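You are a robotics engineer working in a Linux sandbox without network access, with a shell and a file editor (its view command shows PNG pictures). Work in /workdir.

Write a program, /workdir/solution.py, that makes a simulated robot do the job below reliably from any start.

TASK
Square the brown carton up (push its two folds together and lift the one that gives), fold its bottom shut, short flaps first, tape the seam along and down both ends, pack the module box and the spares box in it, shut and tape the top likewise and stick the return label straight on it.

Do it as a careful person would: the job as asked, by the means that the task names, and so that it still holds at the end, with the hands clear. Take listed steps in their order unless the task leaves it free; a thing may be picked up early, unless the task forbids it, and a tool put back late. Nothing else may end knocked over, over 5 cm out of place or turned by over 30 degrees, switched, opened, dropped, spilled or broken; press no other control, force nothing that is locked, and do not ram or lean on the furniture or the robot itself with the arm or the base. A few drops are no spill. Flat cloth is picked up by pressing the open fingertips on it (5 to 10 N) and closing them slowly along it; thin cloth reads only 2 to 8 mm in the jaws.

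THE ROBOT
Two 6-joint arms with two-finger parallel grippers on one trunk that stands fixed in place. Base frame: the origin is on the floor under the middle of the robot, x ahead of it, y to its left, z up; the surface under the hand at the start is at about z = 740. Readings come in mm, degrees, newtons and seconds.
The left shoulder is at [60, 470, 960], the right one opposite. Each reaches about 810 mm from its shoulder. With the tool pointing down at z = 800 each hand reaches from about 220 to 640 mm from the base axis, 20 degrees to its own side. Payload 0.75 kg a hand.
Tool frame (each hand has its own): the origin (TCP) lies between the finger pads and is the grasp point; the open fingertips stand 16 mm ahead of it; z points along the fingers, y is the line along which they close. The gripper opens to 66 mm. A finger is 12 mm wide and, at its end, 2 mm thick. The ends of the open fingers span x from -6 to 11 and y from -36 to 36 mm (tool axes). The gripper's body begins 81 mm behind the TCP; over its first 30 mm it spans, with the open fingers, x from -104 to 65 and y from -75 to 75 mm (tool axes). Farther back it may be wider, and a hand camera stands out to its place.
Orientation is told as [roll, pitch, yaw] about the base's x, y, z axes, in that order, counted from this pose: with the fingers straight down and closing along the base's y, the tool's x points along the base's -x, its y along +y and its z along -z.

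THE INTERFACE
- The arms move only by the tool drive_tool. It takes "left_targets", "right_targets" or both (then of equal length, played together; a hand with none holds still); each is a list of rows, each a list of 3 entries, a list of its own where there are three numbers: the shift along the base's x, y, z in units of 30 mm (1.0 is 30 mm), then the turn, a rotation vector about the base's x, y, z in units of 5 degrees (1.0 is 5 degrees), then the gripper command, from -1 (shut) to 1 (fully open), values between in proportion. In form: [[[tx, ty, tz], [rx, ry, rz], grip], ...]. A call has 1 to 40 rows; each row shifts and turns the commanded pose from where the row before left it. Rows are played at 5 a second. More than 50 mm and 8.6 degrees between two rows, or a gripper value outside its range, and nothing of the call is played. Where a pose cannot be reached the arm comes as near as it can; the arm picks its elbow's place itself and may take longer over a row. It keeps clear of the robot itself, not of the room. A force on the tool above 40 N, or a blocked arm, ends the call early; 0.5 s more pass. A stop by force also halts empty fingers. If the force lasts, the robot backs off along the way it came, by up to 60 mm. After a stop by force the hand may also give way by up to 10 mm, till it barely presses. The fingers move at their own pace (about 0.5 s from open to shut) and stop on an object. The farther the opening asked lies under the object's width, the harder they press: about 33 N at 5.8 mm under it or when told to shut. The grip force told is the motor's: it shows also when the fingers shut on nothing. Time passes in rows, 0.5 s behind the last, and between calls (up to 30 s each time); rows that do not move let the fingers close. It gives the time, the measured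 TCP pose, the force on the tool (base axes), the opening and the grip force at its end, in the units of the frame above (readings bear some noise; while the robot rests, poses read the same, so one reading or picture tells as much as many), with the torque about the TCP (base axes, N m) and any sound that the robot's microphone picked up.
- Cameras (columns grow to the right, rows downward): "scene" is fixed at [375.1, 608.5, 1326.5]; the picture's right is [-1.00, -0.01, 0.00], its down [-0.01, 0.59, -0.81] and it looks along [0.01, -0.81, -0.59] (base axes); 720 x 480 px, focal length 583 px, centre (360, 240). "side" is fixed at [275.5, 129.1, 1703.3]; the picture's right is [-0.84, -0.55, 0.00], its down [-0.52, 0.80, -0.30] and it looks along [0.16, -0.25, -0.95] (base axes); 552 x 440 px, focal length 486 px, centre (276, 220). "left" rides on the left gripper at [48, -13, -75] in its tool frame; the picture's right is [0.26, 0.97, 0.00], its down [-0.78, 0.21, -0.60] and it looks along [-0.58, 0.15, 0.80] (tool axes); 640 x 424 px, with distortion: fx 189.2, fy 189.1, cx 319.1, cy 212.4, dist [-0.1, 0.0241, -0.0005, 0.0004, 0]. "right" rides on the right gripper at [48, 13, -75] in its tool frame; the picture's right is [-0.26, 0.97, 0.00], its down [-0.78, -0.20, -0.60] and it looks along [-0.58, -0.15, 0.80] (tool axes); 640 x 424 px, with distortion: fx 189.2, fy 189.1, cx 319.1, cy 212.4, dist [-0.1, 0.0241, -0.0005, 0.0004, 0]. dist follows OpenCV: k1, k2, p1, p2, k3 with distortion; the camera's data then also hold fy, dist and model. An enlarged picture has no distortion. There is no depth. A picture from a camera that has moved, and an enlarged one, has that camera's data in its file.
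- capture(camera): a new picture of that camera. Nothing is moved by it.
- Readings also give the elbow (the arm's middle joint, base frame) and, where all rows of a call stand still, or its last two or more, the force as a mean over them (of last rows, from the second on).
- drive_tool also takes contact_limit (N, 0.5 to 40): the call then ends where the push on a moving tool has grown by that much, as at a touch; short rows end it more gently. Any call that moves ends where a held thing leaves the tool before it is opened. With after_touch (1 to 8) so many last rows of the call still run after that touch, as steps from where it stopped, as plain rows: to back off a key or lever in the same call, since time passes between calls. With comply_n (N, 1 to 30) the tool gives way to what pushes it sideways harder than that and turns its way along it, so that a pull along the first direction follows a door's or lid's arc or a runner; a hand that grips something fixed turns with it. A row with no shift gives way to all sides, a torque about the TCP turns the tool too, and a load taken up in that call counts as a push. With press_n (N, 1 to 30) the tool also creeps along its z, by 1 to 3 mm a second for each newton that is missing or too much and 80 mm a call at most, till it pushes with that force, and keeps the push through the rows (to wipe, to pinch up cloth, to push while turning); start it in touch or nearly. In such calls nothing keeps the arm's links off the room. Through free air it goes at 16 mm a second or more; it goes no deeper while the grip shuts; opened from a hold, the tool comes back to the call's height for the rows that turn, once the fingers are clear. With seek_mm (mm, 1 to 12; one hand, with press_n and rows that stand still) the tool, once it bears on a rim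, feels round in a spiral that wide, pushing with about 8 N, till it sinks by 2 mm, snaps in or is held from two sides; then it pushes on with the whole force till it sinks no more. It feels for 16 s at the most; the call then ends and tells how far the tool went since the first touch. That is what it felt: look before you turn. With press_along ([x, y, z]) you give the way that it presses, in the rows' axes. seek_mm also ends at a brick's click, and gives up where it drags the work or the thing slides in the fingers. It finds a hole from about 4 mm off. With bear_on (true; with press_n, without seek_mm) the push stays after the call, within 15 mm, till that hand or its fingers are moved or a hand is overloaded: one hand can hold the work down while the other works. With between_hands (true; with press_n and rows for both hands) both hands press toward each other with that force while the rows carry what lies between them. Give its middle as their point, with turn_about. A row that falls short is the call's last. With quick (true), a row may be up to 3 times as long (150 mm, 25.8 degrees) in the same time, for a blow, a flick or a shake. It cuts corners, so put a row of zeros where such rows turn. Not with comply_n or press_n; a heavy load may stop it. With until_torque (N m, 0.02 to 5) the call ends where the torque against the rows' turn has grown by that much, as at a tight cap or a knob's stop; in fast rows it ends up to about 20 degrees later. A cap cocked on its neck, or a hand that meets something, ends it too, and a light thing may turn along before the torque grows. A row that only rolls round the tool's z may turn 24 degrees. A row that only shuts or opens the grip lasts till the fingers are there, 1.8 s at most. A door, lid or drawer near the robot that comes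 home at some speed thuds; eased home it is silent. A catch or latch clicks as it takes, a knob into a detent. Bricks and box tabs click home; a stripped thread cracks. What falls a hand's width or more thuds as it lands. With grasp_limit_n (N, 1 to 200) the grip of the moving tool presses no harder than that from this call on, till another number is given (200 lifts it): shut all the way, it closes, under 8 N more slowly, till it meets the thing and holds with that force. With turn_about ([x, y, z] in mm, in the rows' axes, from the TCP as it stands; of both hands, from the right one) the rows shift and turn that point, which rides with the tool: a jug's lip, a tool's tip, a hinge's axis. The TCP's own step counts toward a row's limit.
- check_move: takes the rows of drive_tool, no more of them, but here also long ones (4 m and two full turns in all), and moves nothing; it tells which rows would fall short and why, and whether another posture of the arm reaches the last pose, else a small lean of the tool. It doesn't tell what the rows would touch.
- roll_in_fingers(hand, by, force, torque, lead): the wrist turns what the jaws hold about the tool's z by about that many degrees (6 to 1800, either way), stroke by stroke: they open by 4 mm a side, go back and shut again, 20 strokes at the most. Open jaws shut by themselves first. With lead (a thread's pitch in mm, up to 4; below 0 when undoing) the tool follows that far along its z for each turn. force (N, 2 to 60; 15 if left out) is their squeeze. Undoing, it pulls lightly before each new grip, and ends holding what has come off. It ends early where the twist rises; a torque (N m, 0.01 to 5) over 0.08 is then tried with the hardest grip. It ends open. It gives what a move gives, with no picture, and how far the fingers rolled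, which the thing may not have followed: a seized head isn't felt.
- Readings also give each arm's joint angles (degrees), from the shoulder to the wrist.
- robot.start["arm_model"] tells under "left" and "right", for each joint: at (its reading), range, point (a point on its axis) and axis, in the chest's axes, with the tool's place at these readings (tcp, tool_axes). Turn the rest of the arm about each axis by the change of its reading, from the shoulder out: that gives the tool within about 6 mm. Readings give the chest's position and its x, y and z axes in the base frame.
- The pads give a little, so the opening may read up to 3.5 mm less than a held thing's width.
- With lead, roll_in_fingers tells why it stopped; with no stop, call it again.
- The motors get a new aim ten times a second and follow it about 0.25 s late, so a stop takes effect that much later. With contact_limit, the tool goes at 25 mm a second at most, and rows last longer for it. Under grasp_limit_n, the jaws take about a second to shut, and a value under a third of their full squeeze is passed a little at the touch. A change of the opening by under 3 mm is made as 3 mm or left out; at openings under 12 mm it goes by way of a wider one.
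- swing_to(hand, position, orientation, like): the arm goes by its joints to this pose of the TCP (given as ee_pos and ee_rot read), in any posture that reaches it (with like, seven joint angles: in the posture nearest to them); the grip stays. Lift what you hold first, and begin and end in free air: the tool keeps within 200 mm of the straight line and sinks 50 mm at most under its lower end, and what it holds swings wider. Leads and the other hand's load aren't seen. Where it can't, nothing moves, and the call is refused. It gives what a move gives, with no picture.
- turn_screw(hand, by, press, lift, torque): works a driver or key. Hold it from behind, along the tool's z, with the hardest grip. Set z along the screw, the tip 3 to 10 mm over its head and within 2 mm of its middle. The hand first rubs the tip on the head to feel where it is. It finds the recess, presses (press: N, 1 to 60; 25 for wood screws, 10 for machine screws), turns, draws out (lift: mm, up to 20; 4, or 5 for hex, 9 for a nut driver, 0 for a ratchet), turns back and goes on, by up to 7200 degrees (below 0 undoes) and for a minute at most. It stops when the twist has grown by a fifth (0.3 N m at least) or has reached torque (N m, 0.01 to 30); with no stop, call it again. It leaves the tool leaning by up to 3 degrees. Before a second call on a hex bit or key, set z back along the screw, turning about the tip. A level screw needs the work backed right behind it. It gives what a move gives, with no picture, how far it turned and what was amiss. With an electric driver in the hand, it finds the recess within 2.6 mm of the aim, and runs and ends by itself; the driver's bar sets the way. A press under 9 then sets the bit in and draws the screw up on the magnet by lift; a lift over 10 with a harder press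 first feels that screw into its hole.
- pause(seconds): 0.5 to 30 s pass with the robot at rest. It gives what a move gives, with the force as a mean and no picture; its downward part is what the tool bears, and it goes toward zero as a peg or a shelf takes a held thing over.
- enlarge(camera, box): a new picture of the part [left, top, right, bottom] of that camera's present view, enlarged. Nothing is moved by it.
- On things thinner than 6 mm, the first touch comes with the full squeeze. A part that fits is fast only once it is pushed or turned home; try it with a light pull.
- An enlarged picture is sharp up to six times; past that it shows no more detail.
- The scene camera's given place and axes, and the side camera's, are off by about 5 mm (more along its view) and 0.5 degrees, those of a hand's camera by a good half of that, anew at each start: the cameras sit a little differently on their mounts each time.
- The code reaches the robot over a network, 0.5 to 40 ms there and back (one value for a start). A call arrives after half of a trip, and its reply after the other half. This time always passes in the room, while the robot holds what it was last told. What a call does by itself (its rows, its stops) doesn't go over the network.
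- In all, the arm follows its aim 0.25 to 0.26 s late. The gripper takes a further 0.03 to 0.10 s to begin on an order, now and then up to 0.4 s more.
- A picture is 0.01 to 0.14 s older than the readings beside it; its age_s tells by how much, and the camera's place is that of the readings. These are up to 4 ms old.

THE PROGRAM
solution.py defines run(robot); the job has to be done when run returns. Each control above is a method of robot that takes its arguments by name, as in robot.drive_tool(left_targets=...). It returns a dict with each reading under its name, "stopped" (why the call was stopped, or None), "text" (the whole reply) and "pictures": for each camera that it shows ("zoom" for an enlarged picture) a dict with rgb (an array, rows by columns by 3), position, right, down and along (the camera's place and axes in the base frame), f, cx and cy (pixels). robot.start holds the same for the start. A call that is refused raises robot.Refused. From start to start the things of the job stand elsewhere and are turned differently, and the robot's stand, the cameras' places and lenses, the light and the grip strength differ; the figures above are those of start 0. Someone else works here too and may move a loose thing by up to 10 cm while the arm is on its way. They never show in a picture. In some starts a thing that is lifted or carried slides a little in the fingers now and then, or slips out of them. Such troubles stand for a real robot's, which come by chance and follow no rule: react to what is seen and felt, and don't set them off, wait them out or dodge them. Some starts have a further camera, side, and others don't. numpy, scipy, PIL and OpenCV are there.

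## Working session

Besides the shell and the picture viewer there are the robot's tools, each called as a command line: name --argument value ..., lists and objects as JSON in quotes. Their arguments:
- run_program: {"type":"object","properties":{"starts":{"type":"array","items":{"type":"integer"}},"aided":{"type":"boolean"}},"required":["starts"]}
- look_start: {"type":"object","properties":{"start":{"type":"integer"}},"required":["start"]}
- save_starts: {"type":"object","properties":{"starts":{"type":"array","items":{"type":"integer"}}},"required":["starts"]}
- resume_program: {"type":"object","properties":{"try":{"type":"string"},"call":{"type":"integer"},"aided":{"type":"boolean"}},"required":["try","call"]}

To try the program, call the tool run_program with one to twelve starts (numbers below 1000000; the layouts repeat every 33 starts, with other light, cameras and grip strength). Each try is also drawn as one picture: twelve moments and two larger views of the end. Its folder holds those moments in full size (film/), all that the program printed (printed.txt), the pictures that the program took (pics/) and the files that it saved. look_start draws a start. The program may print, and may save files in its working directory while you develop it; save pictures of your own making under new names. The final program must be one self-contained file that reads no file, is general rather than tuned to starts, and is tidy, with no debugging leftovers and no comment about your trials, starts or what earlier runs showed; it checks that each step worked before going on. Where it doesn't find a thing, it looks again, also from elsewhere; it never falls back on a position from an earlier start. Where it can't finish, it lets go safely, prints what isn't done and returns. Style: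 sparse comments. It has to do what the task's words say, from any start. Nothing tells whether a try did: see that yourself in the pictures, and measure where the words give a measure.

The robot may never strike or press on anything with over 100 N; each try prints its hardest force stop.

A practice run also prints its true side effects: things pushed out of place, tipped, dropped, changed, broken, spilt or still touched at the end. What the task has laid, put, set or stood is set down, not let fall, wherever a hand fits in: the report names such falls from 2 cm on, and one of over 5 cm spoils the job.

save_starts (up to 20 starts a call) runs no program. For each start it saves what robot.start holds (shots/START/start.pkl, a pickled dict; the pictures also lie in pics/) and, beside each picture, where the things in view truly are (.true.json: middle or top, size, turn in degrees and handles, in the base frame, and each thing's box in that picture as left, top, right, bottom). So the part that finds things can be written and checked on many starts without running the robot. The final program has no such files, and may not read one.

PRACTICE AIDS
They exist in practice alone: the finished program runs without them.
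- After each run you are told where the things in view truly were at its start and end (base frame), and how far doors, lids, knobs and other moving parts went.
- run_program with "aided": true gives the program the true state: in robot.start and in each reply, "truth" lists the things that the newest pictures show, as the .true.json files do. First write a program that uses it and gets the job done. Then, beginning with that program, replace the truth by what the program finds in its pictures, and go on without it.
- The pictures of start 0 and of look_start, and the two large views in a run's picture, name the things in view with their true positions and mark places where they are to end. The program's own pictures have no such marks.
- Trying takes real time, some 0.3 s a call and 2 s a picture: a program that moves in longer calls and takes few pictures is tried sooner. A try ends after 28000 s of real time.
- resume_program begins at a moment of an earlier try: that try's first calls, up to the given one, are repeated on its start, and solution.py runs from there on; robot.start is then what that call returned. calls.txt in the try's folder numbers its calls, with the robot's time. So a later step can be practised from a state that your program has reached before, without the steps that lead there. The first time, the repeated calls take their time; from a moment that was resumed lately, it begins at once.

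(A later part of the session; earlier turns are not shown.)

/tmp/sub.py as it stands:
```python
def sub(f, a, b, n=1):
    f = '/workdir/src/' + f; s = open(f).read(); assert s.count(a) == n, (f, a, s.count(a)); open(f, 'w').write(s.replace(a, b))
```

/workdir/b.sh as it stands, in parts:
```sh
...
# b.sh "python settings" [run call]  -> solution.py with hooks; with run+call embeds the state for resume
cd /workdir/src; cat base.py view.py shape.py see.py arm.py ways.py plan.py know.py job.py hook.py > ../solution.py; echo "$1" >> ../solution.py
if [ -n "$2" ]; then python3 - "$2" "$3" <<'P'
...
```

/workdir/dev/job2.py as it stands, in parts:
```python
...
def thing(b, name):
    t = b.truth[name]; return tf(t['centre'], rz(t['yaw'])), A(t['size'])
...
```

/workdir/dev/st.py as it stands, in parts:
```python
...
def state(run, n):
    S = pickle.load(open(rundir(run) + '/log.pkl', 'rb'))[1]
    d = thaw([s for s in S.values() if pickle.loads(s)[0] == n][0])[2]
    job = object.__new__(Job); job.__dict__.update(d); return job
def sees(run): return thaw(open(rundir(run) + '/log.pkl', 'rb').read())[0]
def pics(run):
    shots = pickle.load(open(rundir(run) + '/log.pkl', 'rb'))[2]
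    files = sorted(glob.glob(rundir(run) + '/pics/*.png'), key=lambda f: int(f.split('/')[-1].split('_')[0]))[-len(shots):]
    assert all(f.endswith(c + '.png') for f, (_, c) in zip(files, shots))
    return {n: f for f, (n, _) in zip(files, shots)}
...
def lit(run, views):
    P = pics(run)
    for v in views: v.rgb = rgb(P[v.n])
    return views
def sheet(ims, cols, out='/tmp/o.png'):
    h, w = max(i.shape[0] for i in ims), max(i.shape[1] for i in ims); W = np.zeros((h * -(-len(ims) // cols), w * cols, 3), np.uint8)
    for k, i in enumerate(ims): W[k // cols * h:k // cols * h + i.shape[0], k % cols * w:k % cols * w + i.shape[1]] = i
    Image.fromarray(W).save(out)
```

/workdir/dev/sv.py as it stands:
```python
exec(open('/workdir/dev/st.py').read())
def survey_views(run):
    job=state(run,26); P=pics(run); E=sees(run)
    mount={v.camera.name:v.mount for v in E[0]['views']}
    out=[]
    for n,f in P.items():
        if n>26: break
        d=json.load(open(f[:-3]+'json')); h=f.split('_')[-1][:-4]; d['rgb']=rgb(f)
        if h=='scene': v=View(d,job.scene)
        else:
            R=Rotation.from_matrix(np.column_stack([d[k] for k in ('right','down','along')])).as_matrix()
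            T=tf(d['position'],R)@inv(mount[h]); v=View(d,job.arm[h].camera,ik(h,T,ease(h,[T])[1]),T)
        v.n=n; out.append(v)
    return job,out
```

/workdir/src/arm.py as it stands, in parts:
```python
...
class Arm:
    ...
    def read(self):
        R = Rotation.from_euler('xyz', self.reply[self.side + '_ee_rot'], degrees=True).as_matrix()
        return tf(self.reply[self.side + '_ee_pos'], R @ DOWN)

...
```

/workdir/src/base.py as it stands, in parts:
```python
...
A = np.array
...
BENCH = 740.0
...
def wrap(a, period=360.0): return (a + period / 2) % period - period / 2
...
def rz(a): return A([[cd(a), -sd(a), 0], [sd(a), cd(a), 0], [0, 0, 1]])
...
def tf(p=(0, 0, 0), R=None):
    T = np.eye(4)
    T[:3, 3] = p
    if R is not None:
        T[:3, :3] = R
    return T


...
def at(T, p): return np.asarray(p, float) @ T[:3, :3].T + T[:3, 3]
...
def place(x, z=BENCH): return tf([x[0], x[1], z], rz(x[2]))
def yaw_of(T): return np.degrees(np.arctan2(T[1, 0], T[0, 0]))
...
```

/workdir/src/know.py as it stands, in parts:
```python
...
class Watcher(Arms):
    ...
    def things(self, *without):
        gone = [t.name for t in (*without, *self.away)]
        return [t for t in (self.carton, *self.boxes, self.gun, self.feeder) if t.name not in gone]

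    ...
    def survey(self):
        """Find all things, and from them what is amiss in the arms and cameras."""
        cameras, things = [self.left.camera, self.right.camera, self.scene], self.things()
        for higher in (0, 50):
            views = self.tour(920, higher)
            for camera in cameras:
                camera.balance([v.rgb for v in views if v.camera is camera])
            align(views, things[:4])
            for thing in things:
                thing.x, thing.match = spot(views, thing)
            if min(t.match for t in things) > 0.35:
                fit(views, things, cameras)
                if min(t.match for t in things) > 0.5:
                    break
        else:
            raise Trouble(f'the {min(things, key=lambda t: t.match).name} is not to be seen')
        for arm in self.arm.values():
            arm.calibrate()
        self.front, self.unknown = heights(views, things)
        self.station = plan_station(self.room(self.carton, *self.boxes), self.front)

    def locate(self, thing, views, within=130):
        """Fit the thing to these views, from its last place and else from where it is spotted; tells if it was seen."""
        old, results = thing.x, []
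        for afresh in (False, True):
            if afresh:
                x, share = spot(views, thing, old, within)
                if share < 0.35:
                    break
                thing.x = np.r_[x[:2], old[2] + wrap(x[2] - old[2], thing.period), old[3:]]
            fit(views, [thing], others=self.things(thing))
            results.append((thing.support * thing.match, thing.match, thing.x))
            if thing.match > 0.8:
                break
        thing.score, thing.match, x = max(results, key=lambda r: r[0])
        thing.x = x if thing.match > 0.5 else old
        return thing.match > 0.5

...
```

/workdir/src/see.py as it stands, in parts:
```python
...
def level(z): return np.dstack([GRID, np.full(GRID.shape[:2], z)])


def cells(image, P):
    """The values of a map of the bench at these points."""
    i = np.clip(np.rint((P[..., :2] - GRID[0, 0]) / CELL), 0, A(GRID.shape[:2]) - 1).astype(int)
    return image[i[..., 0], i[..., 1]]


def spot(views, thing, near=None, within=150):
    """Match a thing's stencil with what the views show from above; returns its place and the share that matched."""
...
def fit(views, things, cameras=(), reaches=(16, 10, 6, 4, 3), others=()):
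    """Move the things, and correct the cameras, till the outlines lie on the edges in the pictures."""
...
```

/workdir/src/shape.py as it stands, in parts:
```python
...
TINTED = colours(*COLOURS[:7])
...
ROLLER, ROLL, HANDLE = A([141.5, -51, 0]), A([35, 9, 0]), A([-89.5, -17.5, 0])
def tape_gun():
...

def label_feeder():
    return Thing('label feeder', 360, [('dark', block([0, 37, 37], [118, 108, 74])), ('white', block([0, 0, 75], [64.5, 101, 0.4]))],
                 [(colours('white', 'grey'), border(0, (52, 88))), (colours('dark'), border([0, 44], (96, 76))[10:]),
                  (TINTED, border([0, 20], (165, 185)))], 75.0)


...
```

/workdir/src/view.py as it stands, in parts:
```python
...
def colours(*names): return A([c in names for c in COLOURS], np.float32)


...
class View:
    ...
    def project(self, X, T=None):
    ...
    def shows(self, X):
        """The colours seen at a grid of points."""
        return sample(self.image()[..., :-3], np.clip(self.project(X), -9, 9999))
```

```bash
cd /workdir; cat runs/152_start237/pics/002_left.json; echo; head -5 runs/152_start237/calls.txt | cut -c1-300; cat > /tmp/g1.py <<'E'
exec(open('/workdir/dev/sv.py').read())
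import os
for d in sorted(glob.glob('/workdir/runs/1[0-5]*')):
    if not os.path.exists(d+'/log.pkl'): continue
    r=d.split('/')[-1]
    try:
        j=state(r,26); E=sees(r)
        g=[e['now']['blue tape gun'] for e in E if 'blue tape gun' in e['now']][0]
        print(r, j.gun.x.round(0), f"m{j.gun.match:.2f} s{j.gun.support} dyaw {wrap(j.gun.x[2]-g['yaw']):.1f}", (j.gun.x[:2]-g['centre'][:2]).round(), g['yaw'])
    except Exception as e: pass
E
python3 /tmp/g1.py
```

```text
{"position": [330.4, 219.2, 1134.3], "right": [-0.0801, 0.9968, -0.0049], "down": [0.7937, 0.0668, 0.6047], "along": [0.603, 0.0446, -0.7964], "f": 189.2, "cx": 319.1, "cy": 212.4, "fy": 189.1, "dist": [-0.1, 0.0241, -0.0005, 0.0004, 0], "model": "radial", "age_s": 0.035}
1 3.2 s drive_tool
2 3.2 s capture
3 3.3 s capture
4 11.5 s drive_tool
5 11.5 s capture
101_start0 [ 444. -524.   11.] m0.87 s514 dyaw 0.0 [ 6. -0.] 11.0
101_start2 [ 491. -486.   22.] m0.91 s658 dyaw 0.1 [-6. -2.] 22.0
101_start3 [ 439. -497.    6.] m0.91 s562 dyaw 0.1 [3. 2.] 6.0
102_start0 [ 444. -524.   11.] m0.87 s513 dyaw 0.1 [ 6. -0.] 11.0
102_start1 [ 498. -462.    0.] m0.91 s685 dyaw 0.1 [1. 4.] 0.0
102_start16 [ 433. -403.    6.] m0.93 s784 dyaw 0.3 [-2.  1.] 6.0
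102_start3 [ 439. -498.    6.] m0.91 s567 dyaw 0.1 [3. 1.] 6.0
108_start10 [ 548. -501.    5.] m0.89 s448 dyaw 0.1 [-6.  2.] 5.0
108_start4 [ 505. -559.    4.] m0.88 s428 dyaw -0.0 [4. 3.] 4.0
108_start7 [ 503. -503.    5.] m0.90 s512 dyaw 0.2 [-1. -0.] 5.0
108_start9 [ 470. -471.  -10.] m0.90 s701 dyaw -0.0 [ 3. -1.] -10.0
109_start12 [ 522. -516.   21.] m0.89 s497 dyaw 0.2 [8. 2.] 21.0
109_start13 [ 379. -478.   -1.] m0.89 s513 dyaw -0.9 [-6. -5.] 0.0
109_start4 [ 504. -558.    4.] m0.89 s429 dyaw 0.0 [3. 4.] 4.0
109_start9 [ 470. -471.  -10.] m0.90 s694 dyaw -0.0 [ 3. -1.] -10.0
115_start14 [ 425. -412.    3.] m0.93 s696 dyaw 1.1 [-0.  2.] 2.0
115_start15 [ 382. -365.    6.] m0.92 s751 dyaw 0.5 [ 5. -1.] 5.0
115_start17 [ 431. -303.   10.] m0.94 s710 dyaw 0.4 [3. 3.] 10.0
115_start18 [ 468. -350.    3.] m0.91 s824 dyaw -0.1 [ 3. -2.] 3.0
115_start20 [ 494. -402.    1.] m0.92 s628 dyaw -0.3 [ 0. -2.] 1.0
115_start21 [ 453. -412.   -8.] m0.92 s712 dyaw 1.1 [3. 2.] -9.0
122_start22 [ 445. -430.    2.] m0.93 s747 dyaw 0.9 [-3.  2.] 1.0
122_start25 [ 451. -290.    4.] m0.94 s870 dyaw 0.6 [6. 5.] 3.0
122_start47 [ 425. -411.    3.] m0.92 s696 dyaw 1.1 [0. 3.] 2.0
122_start48 [ 381. -365.    5.] m0.92 s786 dyaw 0.2 [ 4. -1.] 5.0
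122_start50 [ 429. -304.   10.] m0.92 s773 dyaw 0.3 [1. 2.] 10.0
122_start53 [ 493. -399.    1.] m0.90 s685 dyaw -0.0 [-1.  1.] 1.0
126_start23 [ 510. -551.    4.] m0.88 s441 dyaw 0.1 [1. 0.] 4.0
126_start26 [ 493. -544.   12.] m0.93 s435 dyaw 0.2 [2. 4.] 12.0
126_start29 [ 403. -554.    5.] m0.88 s468 dyaw 0.1 [-0. -1.] 5.0
126_start30 [ 490. -419.   22.] m0.90 s565 dyaw 0.1 [-3.  1.] 22.0
126_start31 [ 526. -512.    1.] m0.89 s490 dyaw 0.6 [4. 5.] 0.0
126_start32 [ 465. -478.   15.] m0.90 s606 dyaw -0.3 [-4.  1.] 15.0
127_start33 [ 442. -527.   11.] m0.88 s550 dyaw -0.1 [ 4. -3.] 11.0
127_start34 [ 500. -465.    0.] m0.90 s565 dyaw 0.0 [ 3. -0.] 0.0
127_start35 [ 495. -483.   22.] m0.89 s544 dyaw 0.2 [-2.  1.] 22.0
127_start36 [ 439. -498.    7.] m0.87 s539 dyaw 0.6 [3. 1.] 6.0
127_start58 [ 453. -289.    4.] m0.93 s815 dyaw 0.8 [8. 6.] 3.0
127_start81 [ 381. -365.    5.] m0.94 s811 dyaw 0.2 [ 4. -1.] 5.0
127_start83 [ 429. -303.   10.] m0.94 s770 dyaw 0.3 [1. 3.] 10.0
127_start84 [ 469. -347.    3.] m0.92 s730 dyaw 0.1 [4. 1.] 3.0
131_start38 [ 500. -409.   10.] m0.89 s674 dyaw 0.4 [6. 1.] 10.0
131_start41 [ 521. -422.   24.] m0.87 s545 dyaw -0.5 [ 1. -2.] 24.0
131_start44 [ 530. -414.   -3.] m0.89 s523 dyaw -0.3 [-2. -1.] -3.0
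131_start49 [ 434. -402.    6.] m0.94 s795 dyaw 0.3 [-1.  2.] 6.0
131_start52 [ 488. -473.   -1.] m0.89 s552 dyaw -0.4 [-3. -3.] -1.0
131_start57 [ 431. -467.   -3.] m0.93 s761 dyaw 0.4 [-1. -4.] -3.0
131_start69 [ 441. -498.    6.] m0.90 s536 dyaw 0.1 [5. 1.] 6.0
133_start114 [ 384. -365.    6.] m0.92 s676 dyaw 0.5 [ 7. -1.] 5.0
133_start51 [ 468. -349.    3.] m0.93 s785 dyaw -0.0 [ 3. -1.] 3.0
133_start60 [ 395. -471.   14.] m0.93 s620 dyaw 0.4 [1. 4.] 14.0
133_start61 [ 516. -562.    6.] m0.84 s372 dyaw -0.1 [3. 2.] 6.0
133_start72 [ 404. -547.   18.] m0.88 s449 dyaw 0.2 [8. 1.] 18.0
133_start77 [ 530. -414.   -3.] m0.90 s533 dyaw -0.1 [-2. -1.] -3.0
139_start140 [ 522. -421.   24.] m0.91 s552 dyaw -0.4 [ 2. -1.] 24.0
139_start143 [ 533. -411.   -3.] m0.87 s548 dyaw -0.1 [1. 2.] -3.0
139_start144 [ 521. -516.   21.] m0.88 s509 dyaw 0.2 [7. 2.] 21.0
139_start147 [ 381. -365.    5.] m0.93 s811 dyaw 0.1 [ 4. -1.] 5.0
139_start151 [ 491. -470.   -1.] m0.92 s664 dyaw -0.1 [ 0. -0.] -1.0
139_start156 [ 431. -465.   -2.] m0.94 s711 dyaw 0.5 [-1. -2.] -3.0
139_start157 [ 450. -291.    3.] m0.92 s843 dyaw 0.5 [5. 4.] 3.0
139_start160 [ 513. -563.    6.] m0.84 s455 dyaw -0.2 [0. 1.] 6.0
142_start140 [ 521. -422.   24.] m0.90 s550 dyaw -0.4 [ 1. -2.] 24.0
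142_start145 [ 381. -477.   -1.] m0.90 s543 dyaw -0.7 [-4. -4.] 0.0
142_start147 [ 381. -365.    5.] m0.93 s801 dyaw 0.2 [ 4. -1.] 5.0
142_start149 [ 429. -303.   10.] m0.93 s623 dyaw 0.2 [1. 3.] 10.0
142_start150 [ 468. -351.    3.] m0.93 s770 dyaw -0.4 [ 3. -3.] 3.0
142_start160 [ 514. -563.    6.] m0.83 s449 dyaw -0.2 [1. 1.] 6.0
153_start237 [ 397. -533.   -7.] m0.66 s379 dyaw -25.0 [ 1. 15.] 18.0
```

```bash
cd /workdir; cat > /tmp/h2.py <<'E'
exec(open('/workdir/dev/sv.py').read())
r = '153_start237'
j, V = survey_views(r); thing=j.gun
shown = sum(v.shows(level(BENCH + thing.level)) for v in V)
known = np.max([TINTED, colours('white')] + [c for c, _ in thing.stencil], axis=0)
plan = shown / np.maximum(shown @ known, 0.7 + 0.1 * len(V))[..., None]
maps = [(plan @ c).astype(np.float32) for c, _ in thing.stencil]
roll=at(place(j.gun.x),ROLL)
for yaw in np.arange(-22.5,40,7.5):
    best=None
    for dx in np.arange(-15,16,5):
      for dy in np.arange(-15,16,5):
        p=roll[:2]-rz(yaw)[:2,:2]@ROLL[:2]+[dx,dy]
        s=[cells(m,p+pts@rz(yaw)[:2,:2].T).mean() for m,(_,pts) in zip(maps,thing.stencil)]
        if best is None or np.prod(s)>np.prod(best): best=s
    print(yaw,[f'{a:.2f}' for a in best], f'{np.prod(best)**.25:.2f}')
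ims=[cv2.resize((np.dstack([m]*3)[20:100,10:90].clip(0,1)*255).astype(np.uint8),(320,320),interpolation=0) for m in (maps[0],maps[1],maps[3])]
v=V[9]
for v in V:
    print(v.n,v.camera.name,v.project(roll).round())
ims.append(cv2.resize([v for v in V if v.n==17][0].rgb,(480,320)))
sheet(ims,2)
x0=j.gun.x.copy()
for d in (0,-30,-15,15,30):
    T=place(x0)@tf(ROLL,rz(d))@tf(-ROLL); j.gun.x=A([*T[:2,3],yaw_of(T)]); fit(V,[j.gun],others=j.things(j.gun)); print(d,j.gun.x.round(1),j.gun.support,f'{j.gun.match:.2f}')
E
python3 /tmp/h2.py
```

```text
-22.5 ['0.73', '0.85', '0.15', '0.85'] 0.53
-15.0 ['0.72', '0.85', '0.26', '0.79'] 0.60
-7.5 ['0.77', '0.84', '0.34', '0.66'] 0.62
0.0 ['0.76', '0.84', '0.43', '0.49'] 0.61
7.5 ['0.77', '0.83', '0.53', '0.41'] 0.61
15.0 ['0.70', '0.79', '0.45', '0.38'] 0.55
22.5 ['0.74', '0.79', '0.25', '0.28'] 0.45
30.0 ['0.45', '0.61', '0.16', '0.31'] 0.35
37.5 ['0.38', '0.48', '0.10', '0.20'] 0.24
2 left [-256.   27.]
3 right [155. 122.]
5 left [-164. -789.]
6 right [  951. -1777.]
7 scene [493. 449.]
10 left [235. 295.]
11 right [-134.  -25.]
13 left [428. 151.]
14 right [291.  99.]
15 scene [493. 449.]
17 left [276. 211.]
18 right [318.  57.]
21 left [203.  79.]
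22 right [387. 211.]
25 left [ -799. -1397.]
26 right [231.  60.]
0 [ 396.8 -532.9   -7.4] 388 0.66
-30 [ 399.2 -514.8  -36.7] 384 0.54
-15 [ 396.9 -523.4  -22.6] 382 0.58
15 [ 402.2 -548.    18.2] 455 0.89
30 [ 402.2 -548.1   18.3] 453 0.88
```

View /tmp/o.png

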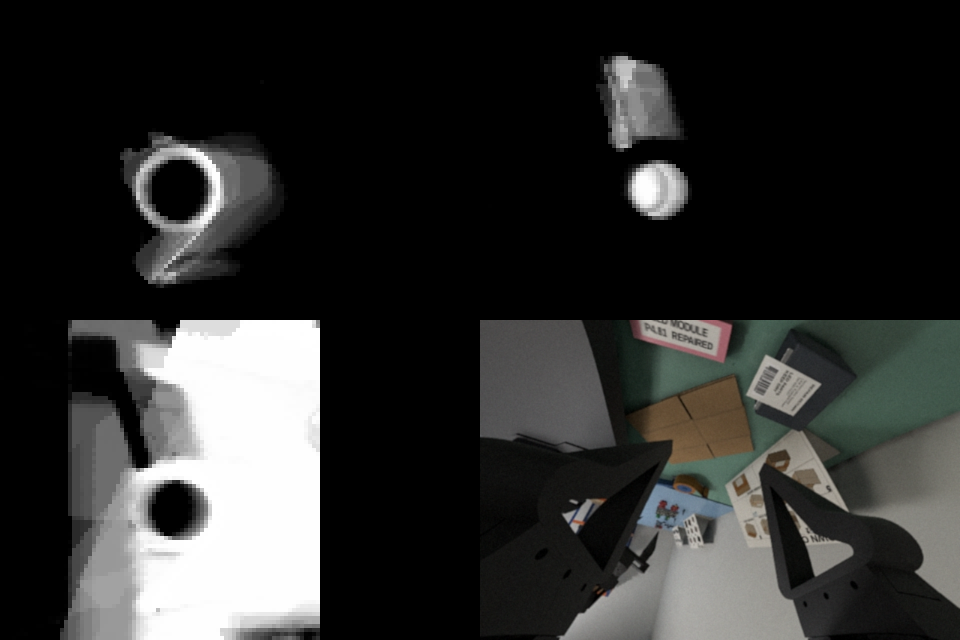

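```bash
cd /workdir/src; PYTHONPATH=/tmp python3 - <<'E'
from sub import sub
sub('shape.py', '''def label_feeder():''', '''def swivels(x):
    """The gun's place, and the same turned about its roll, which looks alike from all sides."""
    return [np.r_[at(place(x), ROLL - rz(a) @ ROLL)[:2], x[2] + a] for a in (0, 18, -18, 36, -36)]


def label_feeder():''')
sub('know.py', '''        old, results = thing.x, []
        for afresh in (False, True):
            if afresh:
                x, share = spot(views, thing, old, within)
                if share < 0.35:
                    break
                thing.x = np.r_[x[:2], old[2] + wrap(x[2] - old[2], thing.period), old[3:]]
            fit(''', '''        def guesses():
            yield old
            x, share = spot(views, thing, old, within)
            x = np.r_[x[:2], old[2] + wrap(x[2] - old[2], thing.period), old[3:]]
            if share >= 0.35:
                yield from swivels(x) if thing is self.gun else [x]

        old, results = thing.x, []
        for thing.x in guesses():
            fit(''')
sub('know.py', '''                fit(views, things, cameras)
                if min(t.match for t in things) > 0.5:''', '''                fit(views, things, cameras)
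                if self.gun.match < 0.8 and self.locate(self.gun, views):
                    fit(views, things, cameras)
                if min(t.match for t in things) > 0.5:''')
E
cat > /tmp/g2.py <<'E'
exec(open('/workdir/dev/sv.py').read())
import os
k=int(sys.argv[1]); 
ds=[d for d in sorted(glob.glob('/workdir/runs/1[2-5]*')) if os.path.exists(d+'/log.pkl')][k::2]
for d in ds:
    r=d.split('/')[-1]
    try: E=sees(r); P=pics(r)
    except Exception as e: continue
    for e in E:
        if e['thing'].name!='tape gun' or e['true'] is None: continue
        try: V=lit(r,e['views'])
        except Exception: continue
        g=tape_gun(); g.x=e['thing'].x.copy()
        j=object.__new__(Job); j.gun=g; j.things=lambda *a: e['others']
        t=time.time()
        try:
            fit(V,[g],others=e['others']); m0=g.match; g.x=e['thing'].x.copy()
            ok=_locate(j,g,V,250) if m0<=0.8 else True
        except Exception as why: print(r,e['n'],'ERR',why); continue
        if m0<=0.8: print(r,e['n'],f'm0 {m0:.2f} new {g.match:.2f}',ok,'prior',(e['thing'].x-e['true']).round(),'was',(e['got']-e['true']).round(),'new',(g.x-e['true']).round(),f'{time.time()-t:.1f}s',flush=True)
        else: print('.',flush=True)
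        for v in V: v.rgb=v.sorted=None
E
cd /workdir; export OMP_NUM_THREADS=1; (timeout 560 python3 /tmp/g2.py 0 > /tmp/g2a.txt 2>&1 &  timeout 560 python3 /tmp/g2.py 1 > /tmp/g2b.txt 2>&1; wait); cat /tmp/g2a.txt /tmp/g2b.txt | grep -c '^\.$'; cat /tmp/g2a.txt /tmp/g2b.txt | grep -v '^\.$' | cut -c1-150 | head -120
```

```text
189
120_start14 274 m0 0.80 new 0.80 True prior [-0.  1.  1.] was [-0.  1.  1.] new [-0.  1.  1.] 3.5s
122_start48 249 m0 0.70 new 0.70 True prior [ 4. -1.  0.] was [ 4. -1.  0.] new [ 4. -1.  0.] 1.4s
122_start48 268 m0 0.78 new 0.78 True prior [ 2. -1. -0.] was [ 2. -1. -0.] new [ 2. -1. -0.] 3.5s
122_start48 575 m0 0.79 new 0.79 True prior [ 3. -1.  1.] was [ 3. -1.  0.] new [ 3. -1.  0.] 3.5s
122_start48 659 m0 0.76 new 0.77 True prior [ 3. -1.  0.] was [ 2. -1.  0.] new [ 2. -1.  0.] 3.6s
122_start48 744 m0 0.78 new 0.78 True prior [ 2. -1.  0.] was [ 2. -1.  0.] new [ 2. -1.  0.] 3.5s
122_start53 224 m0 0.77 new 0.77 True prior [ 0. -0.  0.] was [-0. -1.  0.] new [-0. -1.  0.] 3.5s
126_start23 210 m0 0.79 new 0.79 True prior [-1. -0.  0.] was [-1. -0.  0.] new [-1. -0.  0.] 3.5s
126_start23 511 m0 0.78 new 0.78 True prior [-2.  0.  0.] was [-2.  0.  0.] new [-2.  0.  0.] 3.6s
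126_start31 521 m0 0.79 new 0.80 True prior [2. 5. 1.] was [1. 6. 1.] new [1. 6. 1.] 3.6s
131_start44 188 m0 0.76 new 0.76 True prior [-3. -2. -0.] was [-3. -2. -0.] new [-3. -2. -0.] 3.0s
131_start44 263 m0 0.47 new 0.79 True prior [-26. -24.  30.] was [-2. -3.  0.] new [-2. -3.  0.] 3.1s
131_start44 267 m0 0.78 new 0.78 True prior [-2. -3.  0.] was [-3. -2. -0.] new [-3. -2. -0.] 3.0s
131_start44 274 m0 0.74 new 0.74 True prior [-2. -3.  0.] was [-3. -2. -0.] new [-3. -2. -0.] 3.1s
131_start44 357 m0 0.76 new 0.76 True prior [-3. -3.  0.] was [-3. -3.  0.] new [-3. -3.  0.] 3.2s
131_start52 220 m0 0.79 new 0.79 True prior [-4. -3. -0.] was [-4. -4. -0.] new [-4. -4. -0.] 3.4s
131_start52 530 m0 0.79 new 0.79 True prior [-4. -3.  0.] was [-4. -3.  0.] new [-4. -3.  0.] 3.5s
133_start114 346 m0 0.72 new 0.72 True prior [ 7. -1.  1.] was [7. 0. 1.] new [7. 0. 1.] 4.1s
133_start114 352 m0 0.62 new 0.62 True prior [7. 0. 1.] was [ 7. -0.  0.] new [ 7. -0.  0.] 1.3s
133_start114 369 m0 0.76 new 0.77 True prior [ 6. -1.  0.] was [ 5. -1.  0.] new [ 5. -1.  0.] 3.6s
133_start60 554 m0 0.79 new 0.78 True prior [1. 4. 1.] was [1. 3. 1.] new [1. 4. 1.] 3.7s
133_start72 215 m0 0.77 new 0.77 True prior [ 5. -1.  0.] was [ 5. -2.  0.] new [ 5. -2.  0.] 3.7s
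133_start72 518 m0 0.79 new 0.79 True prior [ 6. -1.  1.] was [ 5. -2.  0.] new [ 5. -2.  0.] 3.6s
139_start143 181 m0 0.76 new 0.76 True prior [ 1.  2. -0.] was [-1.  1. -0.] new [-1.  1. -0.] 4.0s
139_start143 188 m0 0.72 new 0.72 True prior [-1.  1. -0.] was [-2.  1. -0.] new [-2.  1. -0.] 4.1s
139_start143 535 m0 0.75 new 0.75 True prior [-0.  1. -0.] was [-1.  1. -0.] new [-1.  1. -0.] 3.6s
139_start147 283 m0 0.77 new 0.77 True prior [ 4. -1.  0.] was [ 4. -2.  0.] new [ 4. -2.  0.] 4.3s
139_start147 289 m0 0.68 new 0.68 True prior [ 4. -2.  0.] was [ 4. -2.  0.] new [ 4. -2.  0.] 1.6s
139_start147 306 m0 0.77 new 0.77 True prior [ 1. -2. -1.] was [ 2. -2. -1.] new [ 2. -2. -1.] 4.0s
139_start147 395 m0 0.80 new 0.80 True prior [ 2. -1.  0.] was [ 2. -2. -0.] new [ 2. -2. -0.] 4.1s
139_start147 401 m0 0.76 new 0.76 True prior [ 2. -2. -0.] was [ 2. -2.  0.] new [ 2. -2.  0.] 4.1s
139_start147 501 m0 0.76 new 0.76 True prior [ 3. -2. -0.] was [ 3. -2. -0.] new [ 3. -2. -0.] 3.9s
139_start147 593 m0 0.76 new 0.77 True prior [ 4. -4. -0.] was [-1. -4. -1.] new [-1. -4. -1.] 3.9s
139_start147 600 m0 0.77 new 0.77 True prior [-1. -4. -1.] was [ 2. -2. -0.] new [ 2. -2. -0.] 3.8s
139_start147 699 m0 0.74 new 0.74 True prior [ 3. -2.  0.] was [ 3. -1.  0.] new [ 3. -1.  0.] 3.5s
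139_start147 798 m0 0.76 new 0.76 True prior [ 3. -1. -1.] was [ 3. -1. -1.] new [ 3. -1. -1.] 3.7s
139_start147 889 m0 0.80 new 0.80 True prior [ 3. -3.  0.] was [ 3. -0.  1.] new [ 3. -0.  1.] 2.2s
139_start147 896 m0 0.75 new 0.75 True prior [ 3. -0.  1.] was [ 3. -1.  0.] new [ 3. -1.  0.] 3.5s
139_start147 988 m0 0.80 new 0.80 True prior [ 4. -0.  1.] was [ 3. -2.  0.] new [ 3. -2.  0.] 3.7s
139_start147 996 m0 0.75 new 0.75 True prior [ 3. -2.  0.] was [ 2. -2.  0.] new [ 2. -2.  0.] 4.0s
139_start156 258 m0 0.77 new 0.77 True prior [-1. -3.  0.] was [-1. -3.  1.] new [-1. -3.  1.] 3.7s
139_start160 236 m0 0.79 new 0.80 True prior [-0.  1.  0.] was [0. 1. 0.] new [0. 1. 0.] 3.8s
139_start160 329 m0 0.79 new 0.79 True prior [-0.  1.  0.] was [-1.  0.  0.] new [-1.  0.  0.] 4.3s
139_start160 641 m0 0.77 new 0.77 True prior [-1.  1.  0.] was [-1.  1.  0.] new [-1.  1.  0.] 3.7s
139_start160 736 m0 0.79 new 0.79 True prior [-0.  1.  1.] was [0. 0. 1.] new [0. 0. 1.] 4.0s
142_start145 228 m0 0.69 new 0.70 True prior [-6. -3. -1.] was [-7. -3. -1.] new [-7. -3. -1.] 3.5s
142_start145 239 m0 0.79 new 0.79 True prior [-5. -5. -1.] was [-6. -5. -1.] new [-6. -5. -1.] 3.5s
142_start145 622 m0 0.79 new 0.79 True prior [-3. -5.  0.] was [-6. -6. -0.] new [-6. -6. -0.] 3.5s
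142_start145 753 m0 0.70 new 0.70 True prior [-4. -3. -1.] was [-4. -3. -1.] new [-4. -3. -1.] 3.1s
142_start145 758 m0 0.57 new 0.58 True prior [-4. -3. -1.] was [-3. -3. -1.] new [-3. -2. -1.] 3.3s
142_start149 254 m0 0.77 new 0.77 True prior [1. 3. 0.] was [3. 2. 0.] new [3. 2. 0.] 4.3s
142_start149 261 m0 0.77 new 0.77 True prior [3. 2. 0.] was [3. 2. 0.] new [3. 2. 0.] 4.2s
142_start149 337 m0 0.11 new 0.79 True prior [-44. -20.  46.] was [4. 1. 1.] new [4. 1. 1.] 3.9s
142_start149 395 m0 0.78 new 0.78 True prior [4. 3. 0.] was [3. 2. 0.] new [3. 2. 0.] 4.5s
142_start149 402 m0 0.78 new 0.78 True prior [3. 2. 0.] was [3. 2. 0.] new [3. 2. 0.] 3.9s
142_start149 709 m0 0.80 new 0.80 True prior [6. 4. 0.] was [3. 2. 0.] new [3. 2. 0.] 4.0s
142_start149 716 m0 0.78 new 0.78 True prior [3. 2. 0.] was [3. 2. 0.] new [3. 2. 0.] 3.9s
122_start47 216 m0 0.78 new 0.78 True prior [1. 1. 1.] was [1. 1. 1.] new [1. 1. 1.] 3.6s
122_start47 524 m0 0.80 new 0.80 True prior [0. 1. 0.] was [-0.  1.  0.] new [-0.  1.  0.] 1.8s
122_start50 248 m0 0.78 new 0.78 True prior [2. 2. 1.] was [2. 1. 0.] new [2. 1. 0.] 3.9s
122_start50 337 m0 0.78 new 0.78 True prior [1. 2. 0.] was [1. 1. 0.] new [1. 1. 0.] 4.1s
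122_start50 422 m0 0.77 new 0.78 True prior [ 1.  1. -0.] was [ 1.  1. -0.] new [ 1.  1. -0.] 4.3s
122_start50 507 m0 0.77 new 0.77 True prior [2. 2. 0.] was [3. 2. 0.] new [3. 2. 0.] 3.9s
122_start50 591 m0 0.77 new 0.77 True prior [ 2.  2. -0.] was [ 2.  1. -0.] new [ 2.  1. -0.] 3.6s
122_start50 676 m0 0.76 new 0.76 True prior [2. 2. 0.] was [1. 1. 0.] new [1. 1. 0.] 4.2s
126_start30 330 m0 0.78 new 0.79 True prior [-3.  6. -2.] was [-2. -0. -0.] new [-2. -0. -0.] 3.4s
126_start30 336 m0 0.73 new 0.73 True prior [-2. -0. -0.] was [-2.  0. -0.] new [-2.  0. -0.] 3.3s
126_start30 638 m0 0.76 new 0.76 True prior [-3.  0. -0.] was [-2.  0. -0.] new [-2.  0. -0.] 3.3s
127_start34 300 m0 0.79 new 0.79 True prior [ 0.  0. -0.] was [ 0.  0. -0.] new [ 0.  0. -0.] 3.1s
127_start34 613 m0 0.80 new 0.80 True prior [ 0.  0. -0.] was [-0.  1. -0.] new [-0.  1. -0.] 3.0s
127_start81 253 m0 0.76 new 0.76 True prior [ 4. -1.  0.] was [ 4. -2.  0.] new [ 4. -2.  0.] 3.1s
127_start81 259 m0 0.68 new 0.68 True prior [ 4. -2.  0.] was [ 4. -2.  0.] new [ 4. -2.  0.] 1.3s
127_start81 277 m0 0.76 new 0.77 True prior [ 1. -3.  0.] was [ 1. -3.  0.] new [ 1. -3.  0.] 3.2s
127_start81 590 m0 0.76 new 0.76 True prior [ 2. -3.  0.] was [ 2. -3.  0.] new [ 2. -3.  0.] 3.4s
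131_start38 211 m0 0.80 new 0.81 True prior [6. 0. 1.] was [ 5. -0.  1.] new [ 5. -0.  1.] 1.8s
131_start38 580 m0 0.61 new 0.84 True prior [  2.  24. -13.] was [6. 0. 1.] new [6. 0. 1.] 1.9s
131_start41 611 m0 0.80 new 0.80 True prior [ 2. -4.  1.] was [ 2. -4.  1.] new [ 2. -4.  1.] 3.8s
131_start49 234 m0 0.77 new 0.77 True prior [-3.  0.  0.] was [-3.  1.  0.] new [-3.  1.  0.] 4.3s
132_start44 263 m0 0.47 new 0.79 True prior [-26. -24.  30.] was [-2. -3.  0.] new [-2. -3.  0.] 3.9s
132_start44 310 m0 0.71 new 0.71 True prior [-2. -3.  0.] was [-2. -3.  0.] new [-2. -3.  0.] 3.9s
132_start44 317 m0 0.72 new 0.72 True prior [-2. -3.  0.] was [-2. -2.  0.] new [-2. -2.  0.] 3.6s
132_start44 334 m0 0.75 new 0.75 True prior [-3. -2. -0.] was [-3. -2. -0.] new [-3. -2. -0.] 3.9s
132_start44 633 m0 0.78 new 0.78 True prior [-3. -2.  0.] was [-3. -2. -0.] new [-3. -2. -0.] 3.9s
133_start51 674 m0 0.69 new 0.69 True prior [ 4. -1. -0.] was [ 4. -1. -0.] new [ 4. -1. -0.] 4.0s
133_start61 585 m0 0.77 new 0.77 True prior [1. 2. 0.] was [1. 2. 0.] new [1. 2. 0.] 3.9s
133_start77 185 m0 0.75 new 0.75 True prior [-4. -0.  0.] was [-4. -1. -0.] new [-4. -1. -0.] 3.8s
133_start77 276 m0 0.76 new 0.76 True prior [-4. -1. -0.] was [-5. -1. -0.] new [-5. -1. -0.] 4.1s
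133_start77 580 m0 0.74 new 0.74 True prior [-4. -1. -0.] was [-5. -1. -0.] new [-5. -1. -0.] 3.7s
133_start77 670 m0 0.76 new 0.76 True prior [-4. -2. -0.] was [-5. -2. -0.] new [-5. -2. -0.] 3.5s
139_start144 262 m0 0.79 new 0.79 True prior [7. 2. 0.] was [5. 1. 1.] new [5. 1. 1.] 3.8s
139_start144 634 m0 0.78 new 0.79 True prior [6. 1. 1.] was [5. 1. 1.] new [5. 1. 1.] 3.7s
142_start147 284 m0 0.77 new 0.78 True prior [ 4. -1.  0.] was [ 5. -1.  0.] new [ 5. -1.  0.] 3.8s
142_start147 290 m0 0.68 new 0.68 True prior [ 5. -1.  0.] was [ 4. -1.  0.] new [ 4. -1.  0.] 1.4s
142_start147 307 m0 0.78 new 0.78 True prior [ 2. -3. -0.] was [ 2. -2. -0.] new [ 2. -2. -0.] 4.2s
142_start147 621 m0 0.78 new 0.78 True prior [ 2. -1.  1.] was [ 2. -2.  0.] new [ 2. -2.  0.] 3.7s
153_start237 244 m0 0.52 new 0.85 True prior [  1.  15. -25.] was [ 5. -1. -0.] new [ 5. -1. -0.] 2.0s
153_start237 252 m0 0.79 new 0.79 True prior [ 5. -1. -0.] was [ 5. -2.  0.] new [ 5. -2.  0.] 3.9s
```

```bash
cd /workdir; cat > /tmp/g3.py <<'E'
exec(open('/workdir/dev/sv.py').read())
r='153_start237'
j,V=survey_views(r)
print(_locate(j,j.gun,V), j.gun.x.round(1), j.gun.match)
for e in sees(r):
    if e['thing'].name!='tape gun': continue
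    V=lit(r,e['views']); g=tape_gun(); g.x=e['thing'].x.copy()
    j=object.__new__(Job); j.gun=g; j.things=lambda *a: e['others']
    print(e['n'], e['thing'].x.round(), e['got'].round(), _locate(j,g,V), g.x.round(), f'{g.match:.2f}', e['true'])
E
python3 /tmp/g3.py; cat src/ways.py | sed -n 1,242p
```

```text
True [ 402.2 -548.    18.2] 0.88671875
244 [ 397. -533.   -7.] [ 401. -549.   18.] True [ 401. -549.   18.] 0.85 [ 396. -548.   18.]
248 [ 401. -549.   18.] [ 401. -550.   18.] True [ 401. -550.   18.] 0.82 [ 396. -548.   18.]
252 [ 401. -549.   18.] [ 401. -550.   18.] True [ 401. -550.   18.] 0.79 [ 396. -548.   18.]

# ---------------------------------------------------------------- the ways of the hands

def bearing(h, p): return np.degrees(np.arctan2(*(A(p)[:2] - SHOULDER[h][:2])[::-1]))
def spare(ways): return min(ease(h, way)[0] for h, way in ways.items())


def easiest(h, ways, enough=12, room=None, avoid=None):
    """The first way with enough to spare in the joints, and to the room and the points to avoid; or else the best."""
    best = -999, None
    for way in ways:
        score = ease(h, way)[0]
        if room and score > best[0]:
            score = min(score, room(hand_cloud(way)).min() - 5)
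        if avoid is not None and score > max(best[0], 0):
            score = min(score, gap(avoid, swept(h, way)) / 4)
        best = max(best, (score, way), key=lambda pair: pair[0])
        if best[0] > enough:
            break
    return best[1]


def dragging(C0, C1, room, high=0):
    """Two fingertips press the carton flat and slide it from C0 to C1. They turn with it, or swivel where room is short."""
    shares, ways = np.linspace(0, 1, 7), {}
    path = [blend(C0, C1, s) for s in shares]

    def way(h, p, aside, tilt, roll=0, swivel=turn_between(C0, C1)[2]):
        head = bearing(h, at(path[3], p)) + aside
        poses = [tool(at(C, p), head + (s - 0.5) * swivel, tilt, roll) for C, s in zip(path, shares)]
        return [up(poses[0], 70 + high), *poses, up(poses[-1], 60 + high)]

    for h, points in (('left', ([-45, -20, 12], [-45, 35, 12], [-82, -95, 11])), ('right', ([175, 0, 13], [175, 70, 12]))):
        ways[h] = easiest(h, (way(h, p, aside, tilt) for p in points for aside in (0, 25, -25) for tilt in (15, 30, 42)), 24, room)
    swivels = (way('left', [-82, y, 11], 5, tilt, 45, swivel) for y in (-70, -35) for tilt in (30, 50) for swivel in (-25, -65))
    ways['left'] = easiest('left', [ways['left'], *swivels], 7, room)
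    return ways


OVERBEND = 135  # folded card springs back, so the walls are taken well past square


def at_left_fold(C, x, z, tilt=45): return C @ tool([x, -25, z], 0, tilt, 90)
def at_right_fold(C, x, z, tilt=26): return C @ tool([x, -25, z], 180, tilt, -90)
def right_fold(a): return A([100 + 140 * cd(a), 0, 3.5 + 140 * sd(a)])
def closing(C, a): return C[:3, :3] @ unit([-100, 0, 3.5] - right_fold(a))


def lifting(C, a):
    """The fingertips in the groove of the right fold, with the walls at the angle a."""
    x, _, z = right_fold(a) + 2 * A([cd(a / 2), 0, sd(a / 2)])
    return at_right_fold(C, x, z, np.interp(a, [0, 40, 80, 120], [26, 50, 50, 35]))


def arc(C, a0, a1): return [lifting(C, a) for a in np.linspace(a0, a1, int(abs(a1 - a0) / 5) + 2)[1:]]


def squaring(C):
    left = (-120, 90), (-110, 0), (-100, 0), (-115, 8), (-125, 40, 40), (-210, 190, 30)
    return {'left': [at_left_fold(C, *p) for p in left],
            'right': [at_right_fold(C, 262, 90), at_right_fold(C, 250, 0), *(lifting(C, a) for a in (0, 40, 80, 120, OVERBEND))]}


def landing(station):
    """Where the tube is stood: at the station, or nearer if its far wall would be out of reach there."""
    far = norm((at(place(station), [0, 72, 0]) - SHOULDER['right'])[:2])
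    return station - np.interp(far, [543, 598], [0, 1]) * A([70, 0, 44])


def standing(tube, station):
    """The right hand pinches the upper wall of the lying tube and stands the tube on end; also the tube's poses."""
    M, E, a = tube.middle(), up(place(landing(station)), 120), tube.x[3]
    tipped = M @ tf([0, -73, -120], rx(-8)) @ tf([0, 73, 120])
    path = [up(blend(tipped, E, s), np.interp(s, [0, 0.3, 0.7, 1], [20, 55, 45, 15])) for s in np.linspace(0, 1, 11)] + [E]

    def pinch(depth, askew=0):
        return tf([70 * cd(a), 70 * sd(a) + 1.75, 120], rx(-askew)) @ tf([0, askew, 16 - depth], DOWN)

    way = [up(M @ pinch(-20, 18), 60), M @ pinch(-12, 18), M @ pinch(50, 18)] + [T @ pinch(88) for T in [tipped, *path, up(E, 105)]]
    return easiest('right', ([T @ tf(R=rz(roll)) for T in way] for roll in (0, 180))), path


def lookouts(h, p):
    """Poses from which that hand's camera sees p, from its own side."""
    return ([eye(p, far, bearing(h, p) + SIGN[h] * aside, tilt)]
            for far in (330, 400, 470) for tilt in (40, 50, 30, 60) for aside in (0, 15, -15, 30, -30))


DIAGONAL = unit([89.4, -59.4, 0])


def fork(M, h, tilt, out=0.0):
    """Open fingers astride one of the two upright edges on the carton's DIAGONAL."""
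    head = 45 + 90 * SIGN[h]
    return M @ tool(SIGN[h] * A([103.5, -73.5, 0]) + (33 - out - 6 * abs(cd(tilt))) * rz(head)[:, 0], head, tilt, 180)


def flipping(x0, x1, sense):
    """Both hands turn the carton over about its diagonal, from the place x0 to x1; also the carton's poses."""
    swerve = wrap(x1[2] - x0[2] + 67.2, 180)

    def pose(s, z):
        x = A(x0[:2]) + s * (A(x1[:2]) - x0[:2])
        return tf([*x, BENCH + z], rz(x0[2] + s * swerve) @ rv(sense * 180 * s * DIAGONAL)), 90 - 35 * cd(180 * s)

    over = [pose(s, np.interp(s, [0, 0.15, 0.7, 1], [167, 220, 220, 160])) for s in np.linspace(0, 1, 19)]
    path = [pose(0, 97), pose(0, 147), *over, pose(1, 90), pose(1, 70)]
    first, last = path[0][0], path[-1][0]
    return {h: [up(fork(first, h, 55, 45), 60), fork(first, h, 55, 35)] + [fork(M, h, tilt) for M, tilt in path]
            + [fork(last, h, 125, 35), up(fork(last, h, 125, 35), 100)] for h in HANDS}, [M for M, _ in path]


def on_flap(U, side, a, x, tilt=0, roll=0, r=45):
    """Fingers astride a long flap that is folded in by a."""
    return U @ tf([0, 71.75 * side, 0], rx(side * a)) @ tool([x, 0, r], 0, tilt, roll)


def creasing(U, a):
    """The left hand pinches its long flap by the end, clear of the other one, and bends it in from the angle a."""
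    def way(tilt, end):
        angles = *np.linspace(a, max(a, 42), 7), *np.linspace(max(a, 42), end, 4)[1:]
        poses = [on_flap(U, 1, b, -78, tilt, 0, 39) for b in angles]
        return [up(back(poses[0], 60), 10), *poses]

    return easiest('left', (way(*grip) for grip in ((64, 56), (70, 57), (58, 53), (48, 47))), 8)


def sliding(tube, station, h):
    """That hand takes a long flap, from above or by its end if the flaps lean in, and draws the carton to the station."""
    U, V = tube.rim(), tube.rim([*station, 90])
    path = [U] + [up(blend(U, V, s), 3) for s in np.linspace(0, 1, 7)] + [V]
    x, tilts = (0, (0, -15, 15, -30, 30)) if max(tube.x[[4, 6]]) < 35 else (78, (-62, -50, -70))
    grips = (on_flap(np.eye(4), side, tube.x[5 + side], SIGN[h] * x, SIGN[h] * tilt, roll)
             for side in (-SIGN[h], SIGN[h]) for tilt in tilts for roll in (0, 180))
    return {h: easiest(h, ([back(U @ G, 60)] + [T @ G for T in path] for G in grips))}


def bending(tube, walls, flaps):
    """Each hand pinches a long flap; they bring the walls and these flaps to the given angles."""
    def way(side, *grip):
        angles = np.linspace(tube.x[[3, 5 + side]], [walls, flaps], 7)
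        poses = [on_flap(tube.rim() @ tf(70 * side * A([cd(a), sd(a) - 1, 0])), side, b, *grip) for a, b in angles]
        return [back(poses[0], 60), *poses]

    left = easiest('left', (way(1, x, tilt, 0, 52) for x, tilt in ((-50, 35), (-50, 45), (-40, 25))), 8)
    return {'left': left, 'right': easiest('right', (way(-1, 25, tilt, roll) for tilt in (-15, -30, -22) for roll in (0, 180)), 8)}


def over_flap(a, r):
    """How far inward and up from its crease a fingertip lies on a flap that is folded in by a."""
    return r * sd(a) - 3.5 * cd(a), r * cd(a) + 3.5 * sd(a)


def short_left(U, a):
    """The fingers are a little open, so that a pad bears on the flap; their backs would slip."""
    i, z = over_flap(a, np.interp(a, [60, 105], [55, 38]))
    return U @ tool([i - 103.75, -32, z - 4], 0, np.interp(a, [0, 90], [36, 48]), 90) @ tf([0, -11, 0])


def short_right(U, a):
    i, z = over_flap(a, 55)
    return U @ tf([68.75 - i, -3, z + 12], axes(-EZ, -EX))


def on_both_short(U): return U @ tf([0, -10, -4], axes(-EZ, -EX))
def on_both_long(U): return U @ tool([-55, 0, 5], 0, 40)


def long_flap(U, h, side, a):
    i, z = over_flap(a, np.interp(a, [20, 90], [57, 45]))
    y = side * (71.75 + np.interp(a, [-30, 0, 30], [18, 7, 2]) - i)
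    return U @ (tool([-60, y, z], -30, 45) if h == 'left' else tool([10, y, z], 150, 25, 180))


def carrying(thing, P, Q, high, turn, tilt):
    """Take a box at P from above and set it down at Q."""
    G = tf(R=rz(turn)) @ tool([-15 + 1.3 * tilt, 0, thing.size[2] - 16], 0, tilt)
    return [up(P @ G, 75), up(P @ G, 28), P @ G, up(P @ G, BENCH + high - P[2, 3]), up(Q @ G, BENCH + high - Q[2, 3]), Q @ G]


def drawing(h, thing, Q, room):
    """The fingertips press on the box's lid and slide it to Q."""
    P = thing.pose()
    tools = (tool([x * thing.size[0], 0, thing.size[2]], head, tilt) for x in (0, -0.25, 0.25) for tilt in (20, 40) for head in range(0, 360, 30))
    return easiest(h, ([back(P @ T, 70), back(P @ T, 15), P @ T, Q @ T, back(Q @ T, 70)] for T in tools), 12, room)


def gun_grip(askew=0, pitch=43, roll=180):
    """At the usual pitch the handle's end bears on the palm, so that the gun cannot swing down."""
    return tf([-44, -17, 26], rz(askew) @ ry(-pitch) @ rz(roll) @ DOWN)


def reaching_gun(G):
    grips = [G @ gun_grip(askew) for askew in (0, 3, -3, 6, -6)]
    return easiest('right', ([up(T, 55) @ tf(R=ry(pitch)), up(T, 28), T] for pitch in (8, 0) for T in grips), 4.5)


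def shoving_gun(G0, G1, room):
    """Fingers from above slide the gun from G0 to G1."""
    grips = (gun_grip(0, pitch, roll) for pitch in (0, 8, -8) for roll in (180, 0))
    return easiest('right', ([up(G0 @ T, 55), up(G0 @ T, 28), G0 @ T, G1 @ T, up(G1 @ T, 60)] for T in grips), 8, room)


def rolling(U, x, z, lean):
    """The gun's pose with its roller at x, z in the plane of the seam."""
    R = rz(180) @ ry(-lean) @ np.column_stack([-EZ, -EX, EY])
    return U @ tf([x, 0, z], R) @ tf(-ROLLER - [0, 0, 29])


def taping(U, grip):
    poses = (150, -8, 27), (116, -40, 37), (114, 22, 30), (0, 14, 0), (-112, 14, -48), (-116, -48, -66), (-140, -48, -58), (-140, 50, -25)
    return [rolling(U, *p) @ inv(grip) for p in poses]


def in_tape_reach(tube):
    """With something to spare, as the carton turns a little while its flaps are folded."""
    return all(ease('right', taping(tube.rim() @ tf(R=rz(turn)), inv(gun_grip())))[0] > 1 for turn in (-4, 4))


def on_label(P, y, z, hold, tilt=68): return P @ tool([0, y, z], 90 + hold[0], tilt, hold[1])
def over_label(Q, y, z): return Q @ tool([0, y, z], -90, 25)
def label_place(U): return U @ tf([0, -33, 1.75], rz(-90))
def label_grip(hold): return inv(on_label(np.eye(4), 0, 0, hold, 90))


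def peeling(P, hold):
    return [on_label(P, y, z, hold) for y, z in ((-100, 60), (-70, 8), (-35, 0), (-36, 12), (-45, 50), (-100, 110))]


def laying(Q, hold):
    """The label's far edge is set down first, and the label is lowered about it."""
    way = [on_label(Q, 50 - 85 * cd(a), 85 * sd(a) + 1, hold, 62 + a / 5) for a in (30, 25, 20, 15, 10, 6)]
    return [up(way[0], 52), *way]


def label_hold(P, Q):
    """How the left hand best takes the label from P to Q: how far askew, and which finger on top."""
    def score(hold):
        (a, flipped), (b, still) = ease('left', peeling(P, hold)), ease('left', laying(Q, hold))
        return min(a, b, 8) + 4 * (flipped == still)

    return max([(askew, roll) for askew in (0, -10, 10, -20, 20) for roll in (90, -90)], key=score)
```

```bash
cd /workdir; src/build.sh base.py view.py shape.py see.py arm.py ways.py plan.py know.py job.py; cp solution.py keep/final_v6.py; diff keep/final_v5.py keep/final_v6.py; python3 -m pyflakes solution.py 2>&1 | head; python3 -c "import solution"
```

```text
368a369,373
> def swivels(x):
>     """The gun's place, and the same turned about its roll, which looks alike from all sides."""
>     return [np.r_[at(place(x), ROLL - rz(a) @ ROLL)[:2], x[2] + a] for a in (0, 18, -18, 36, -36)]
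> 
> 
1405a1411,1412
>                 if self.gun.match < 0.8 and self.locate(self.gun, views):
>                     fit(views, things, cameras)
1416a1424,1430
>         def guesses():
>             yield old
>             x, share = spot(views, thing, old, within)
>             x = np.r_[x[:2], old[2] + wrap(x[2] - old[2], thing.period), old[3:]]
>             if share >= 0.35:
>                 yield from swivels(x) if thing is self.gun else [x]
> 
1418,1423c1432
<         for afresh in (False, True):
<             if afresh:
<                 x, share = spot(views, thing, old, within)
<                 if share < 0.35:
<                     break
<                 thing.x = np.r_[x[:2], old[2] + wrap(x[2] - old[2], thing.period), old[3:]]
---
>         for thing.x in guesses():
python3.13: No module named pyflakes
```

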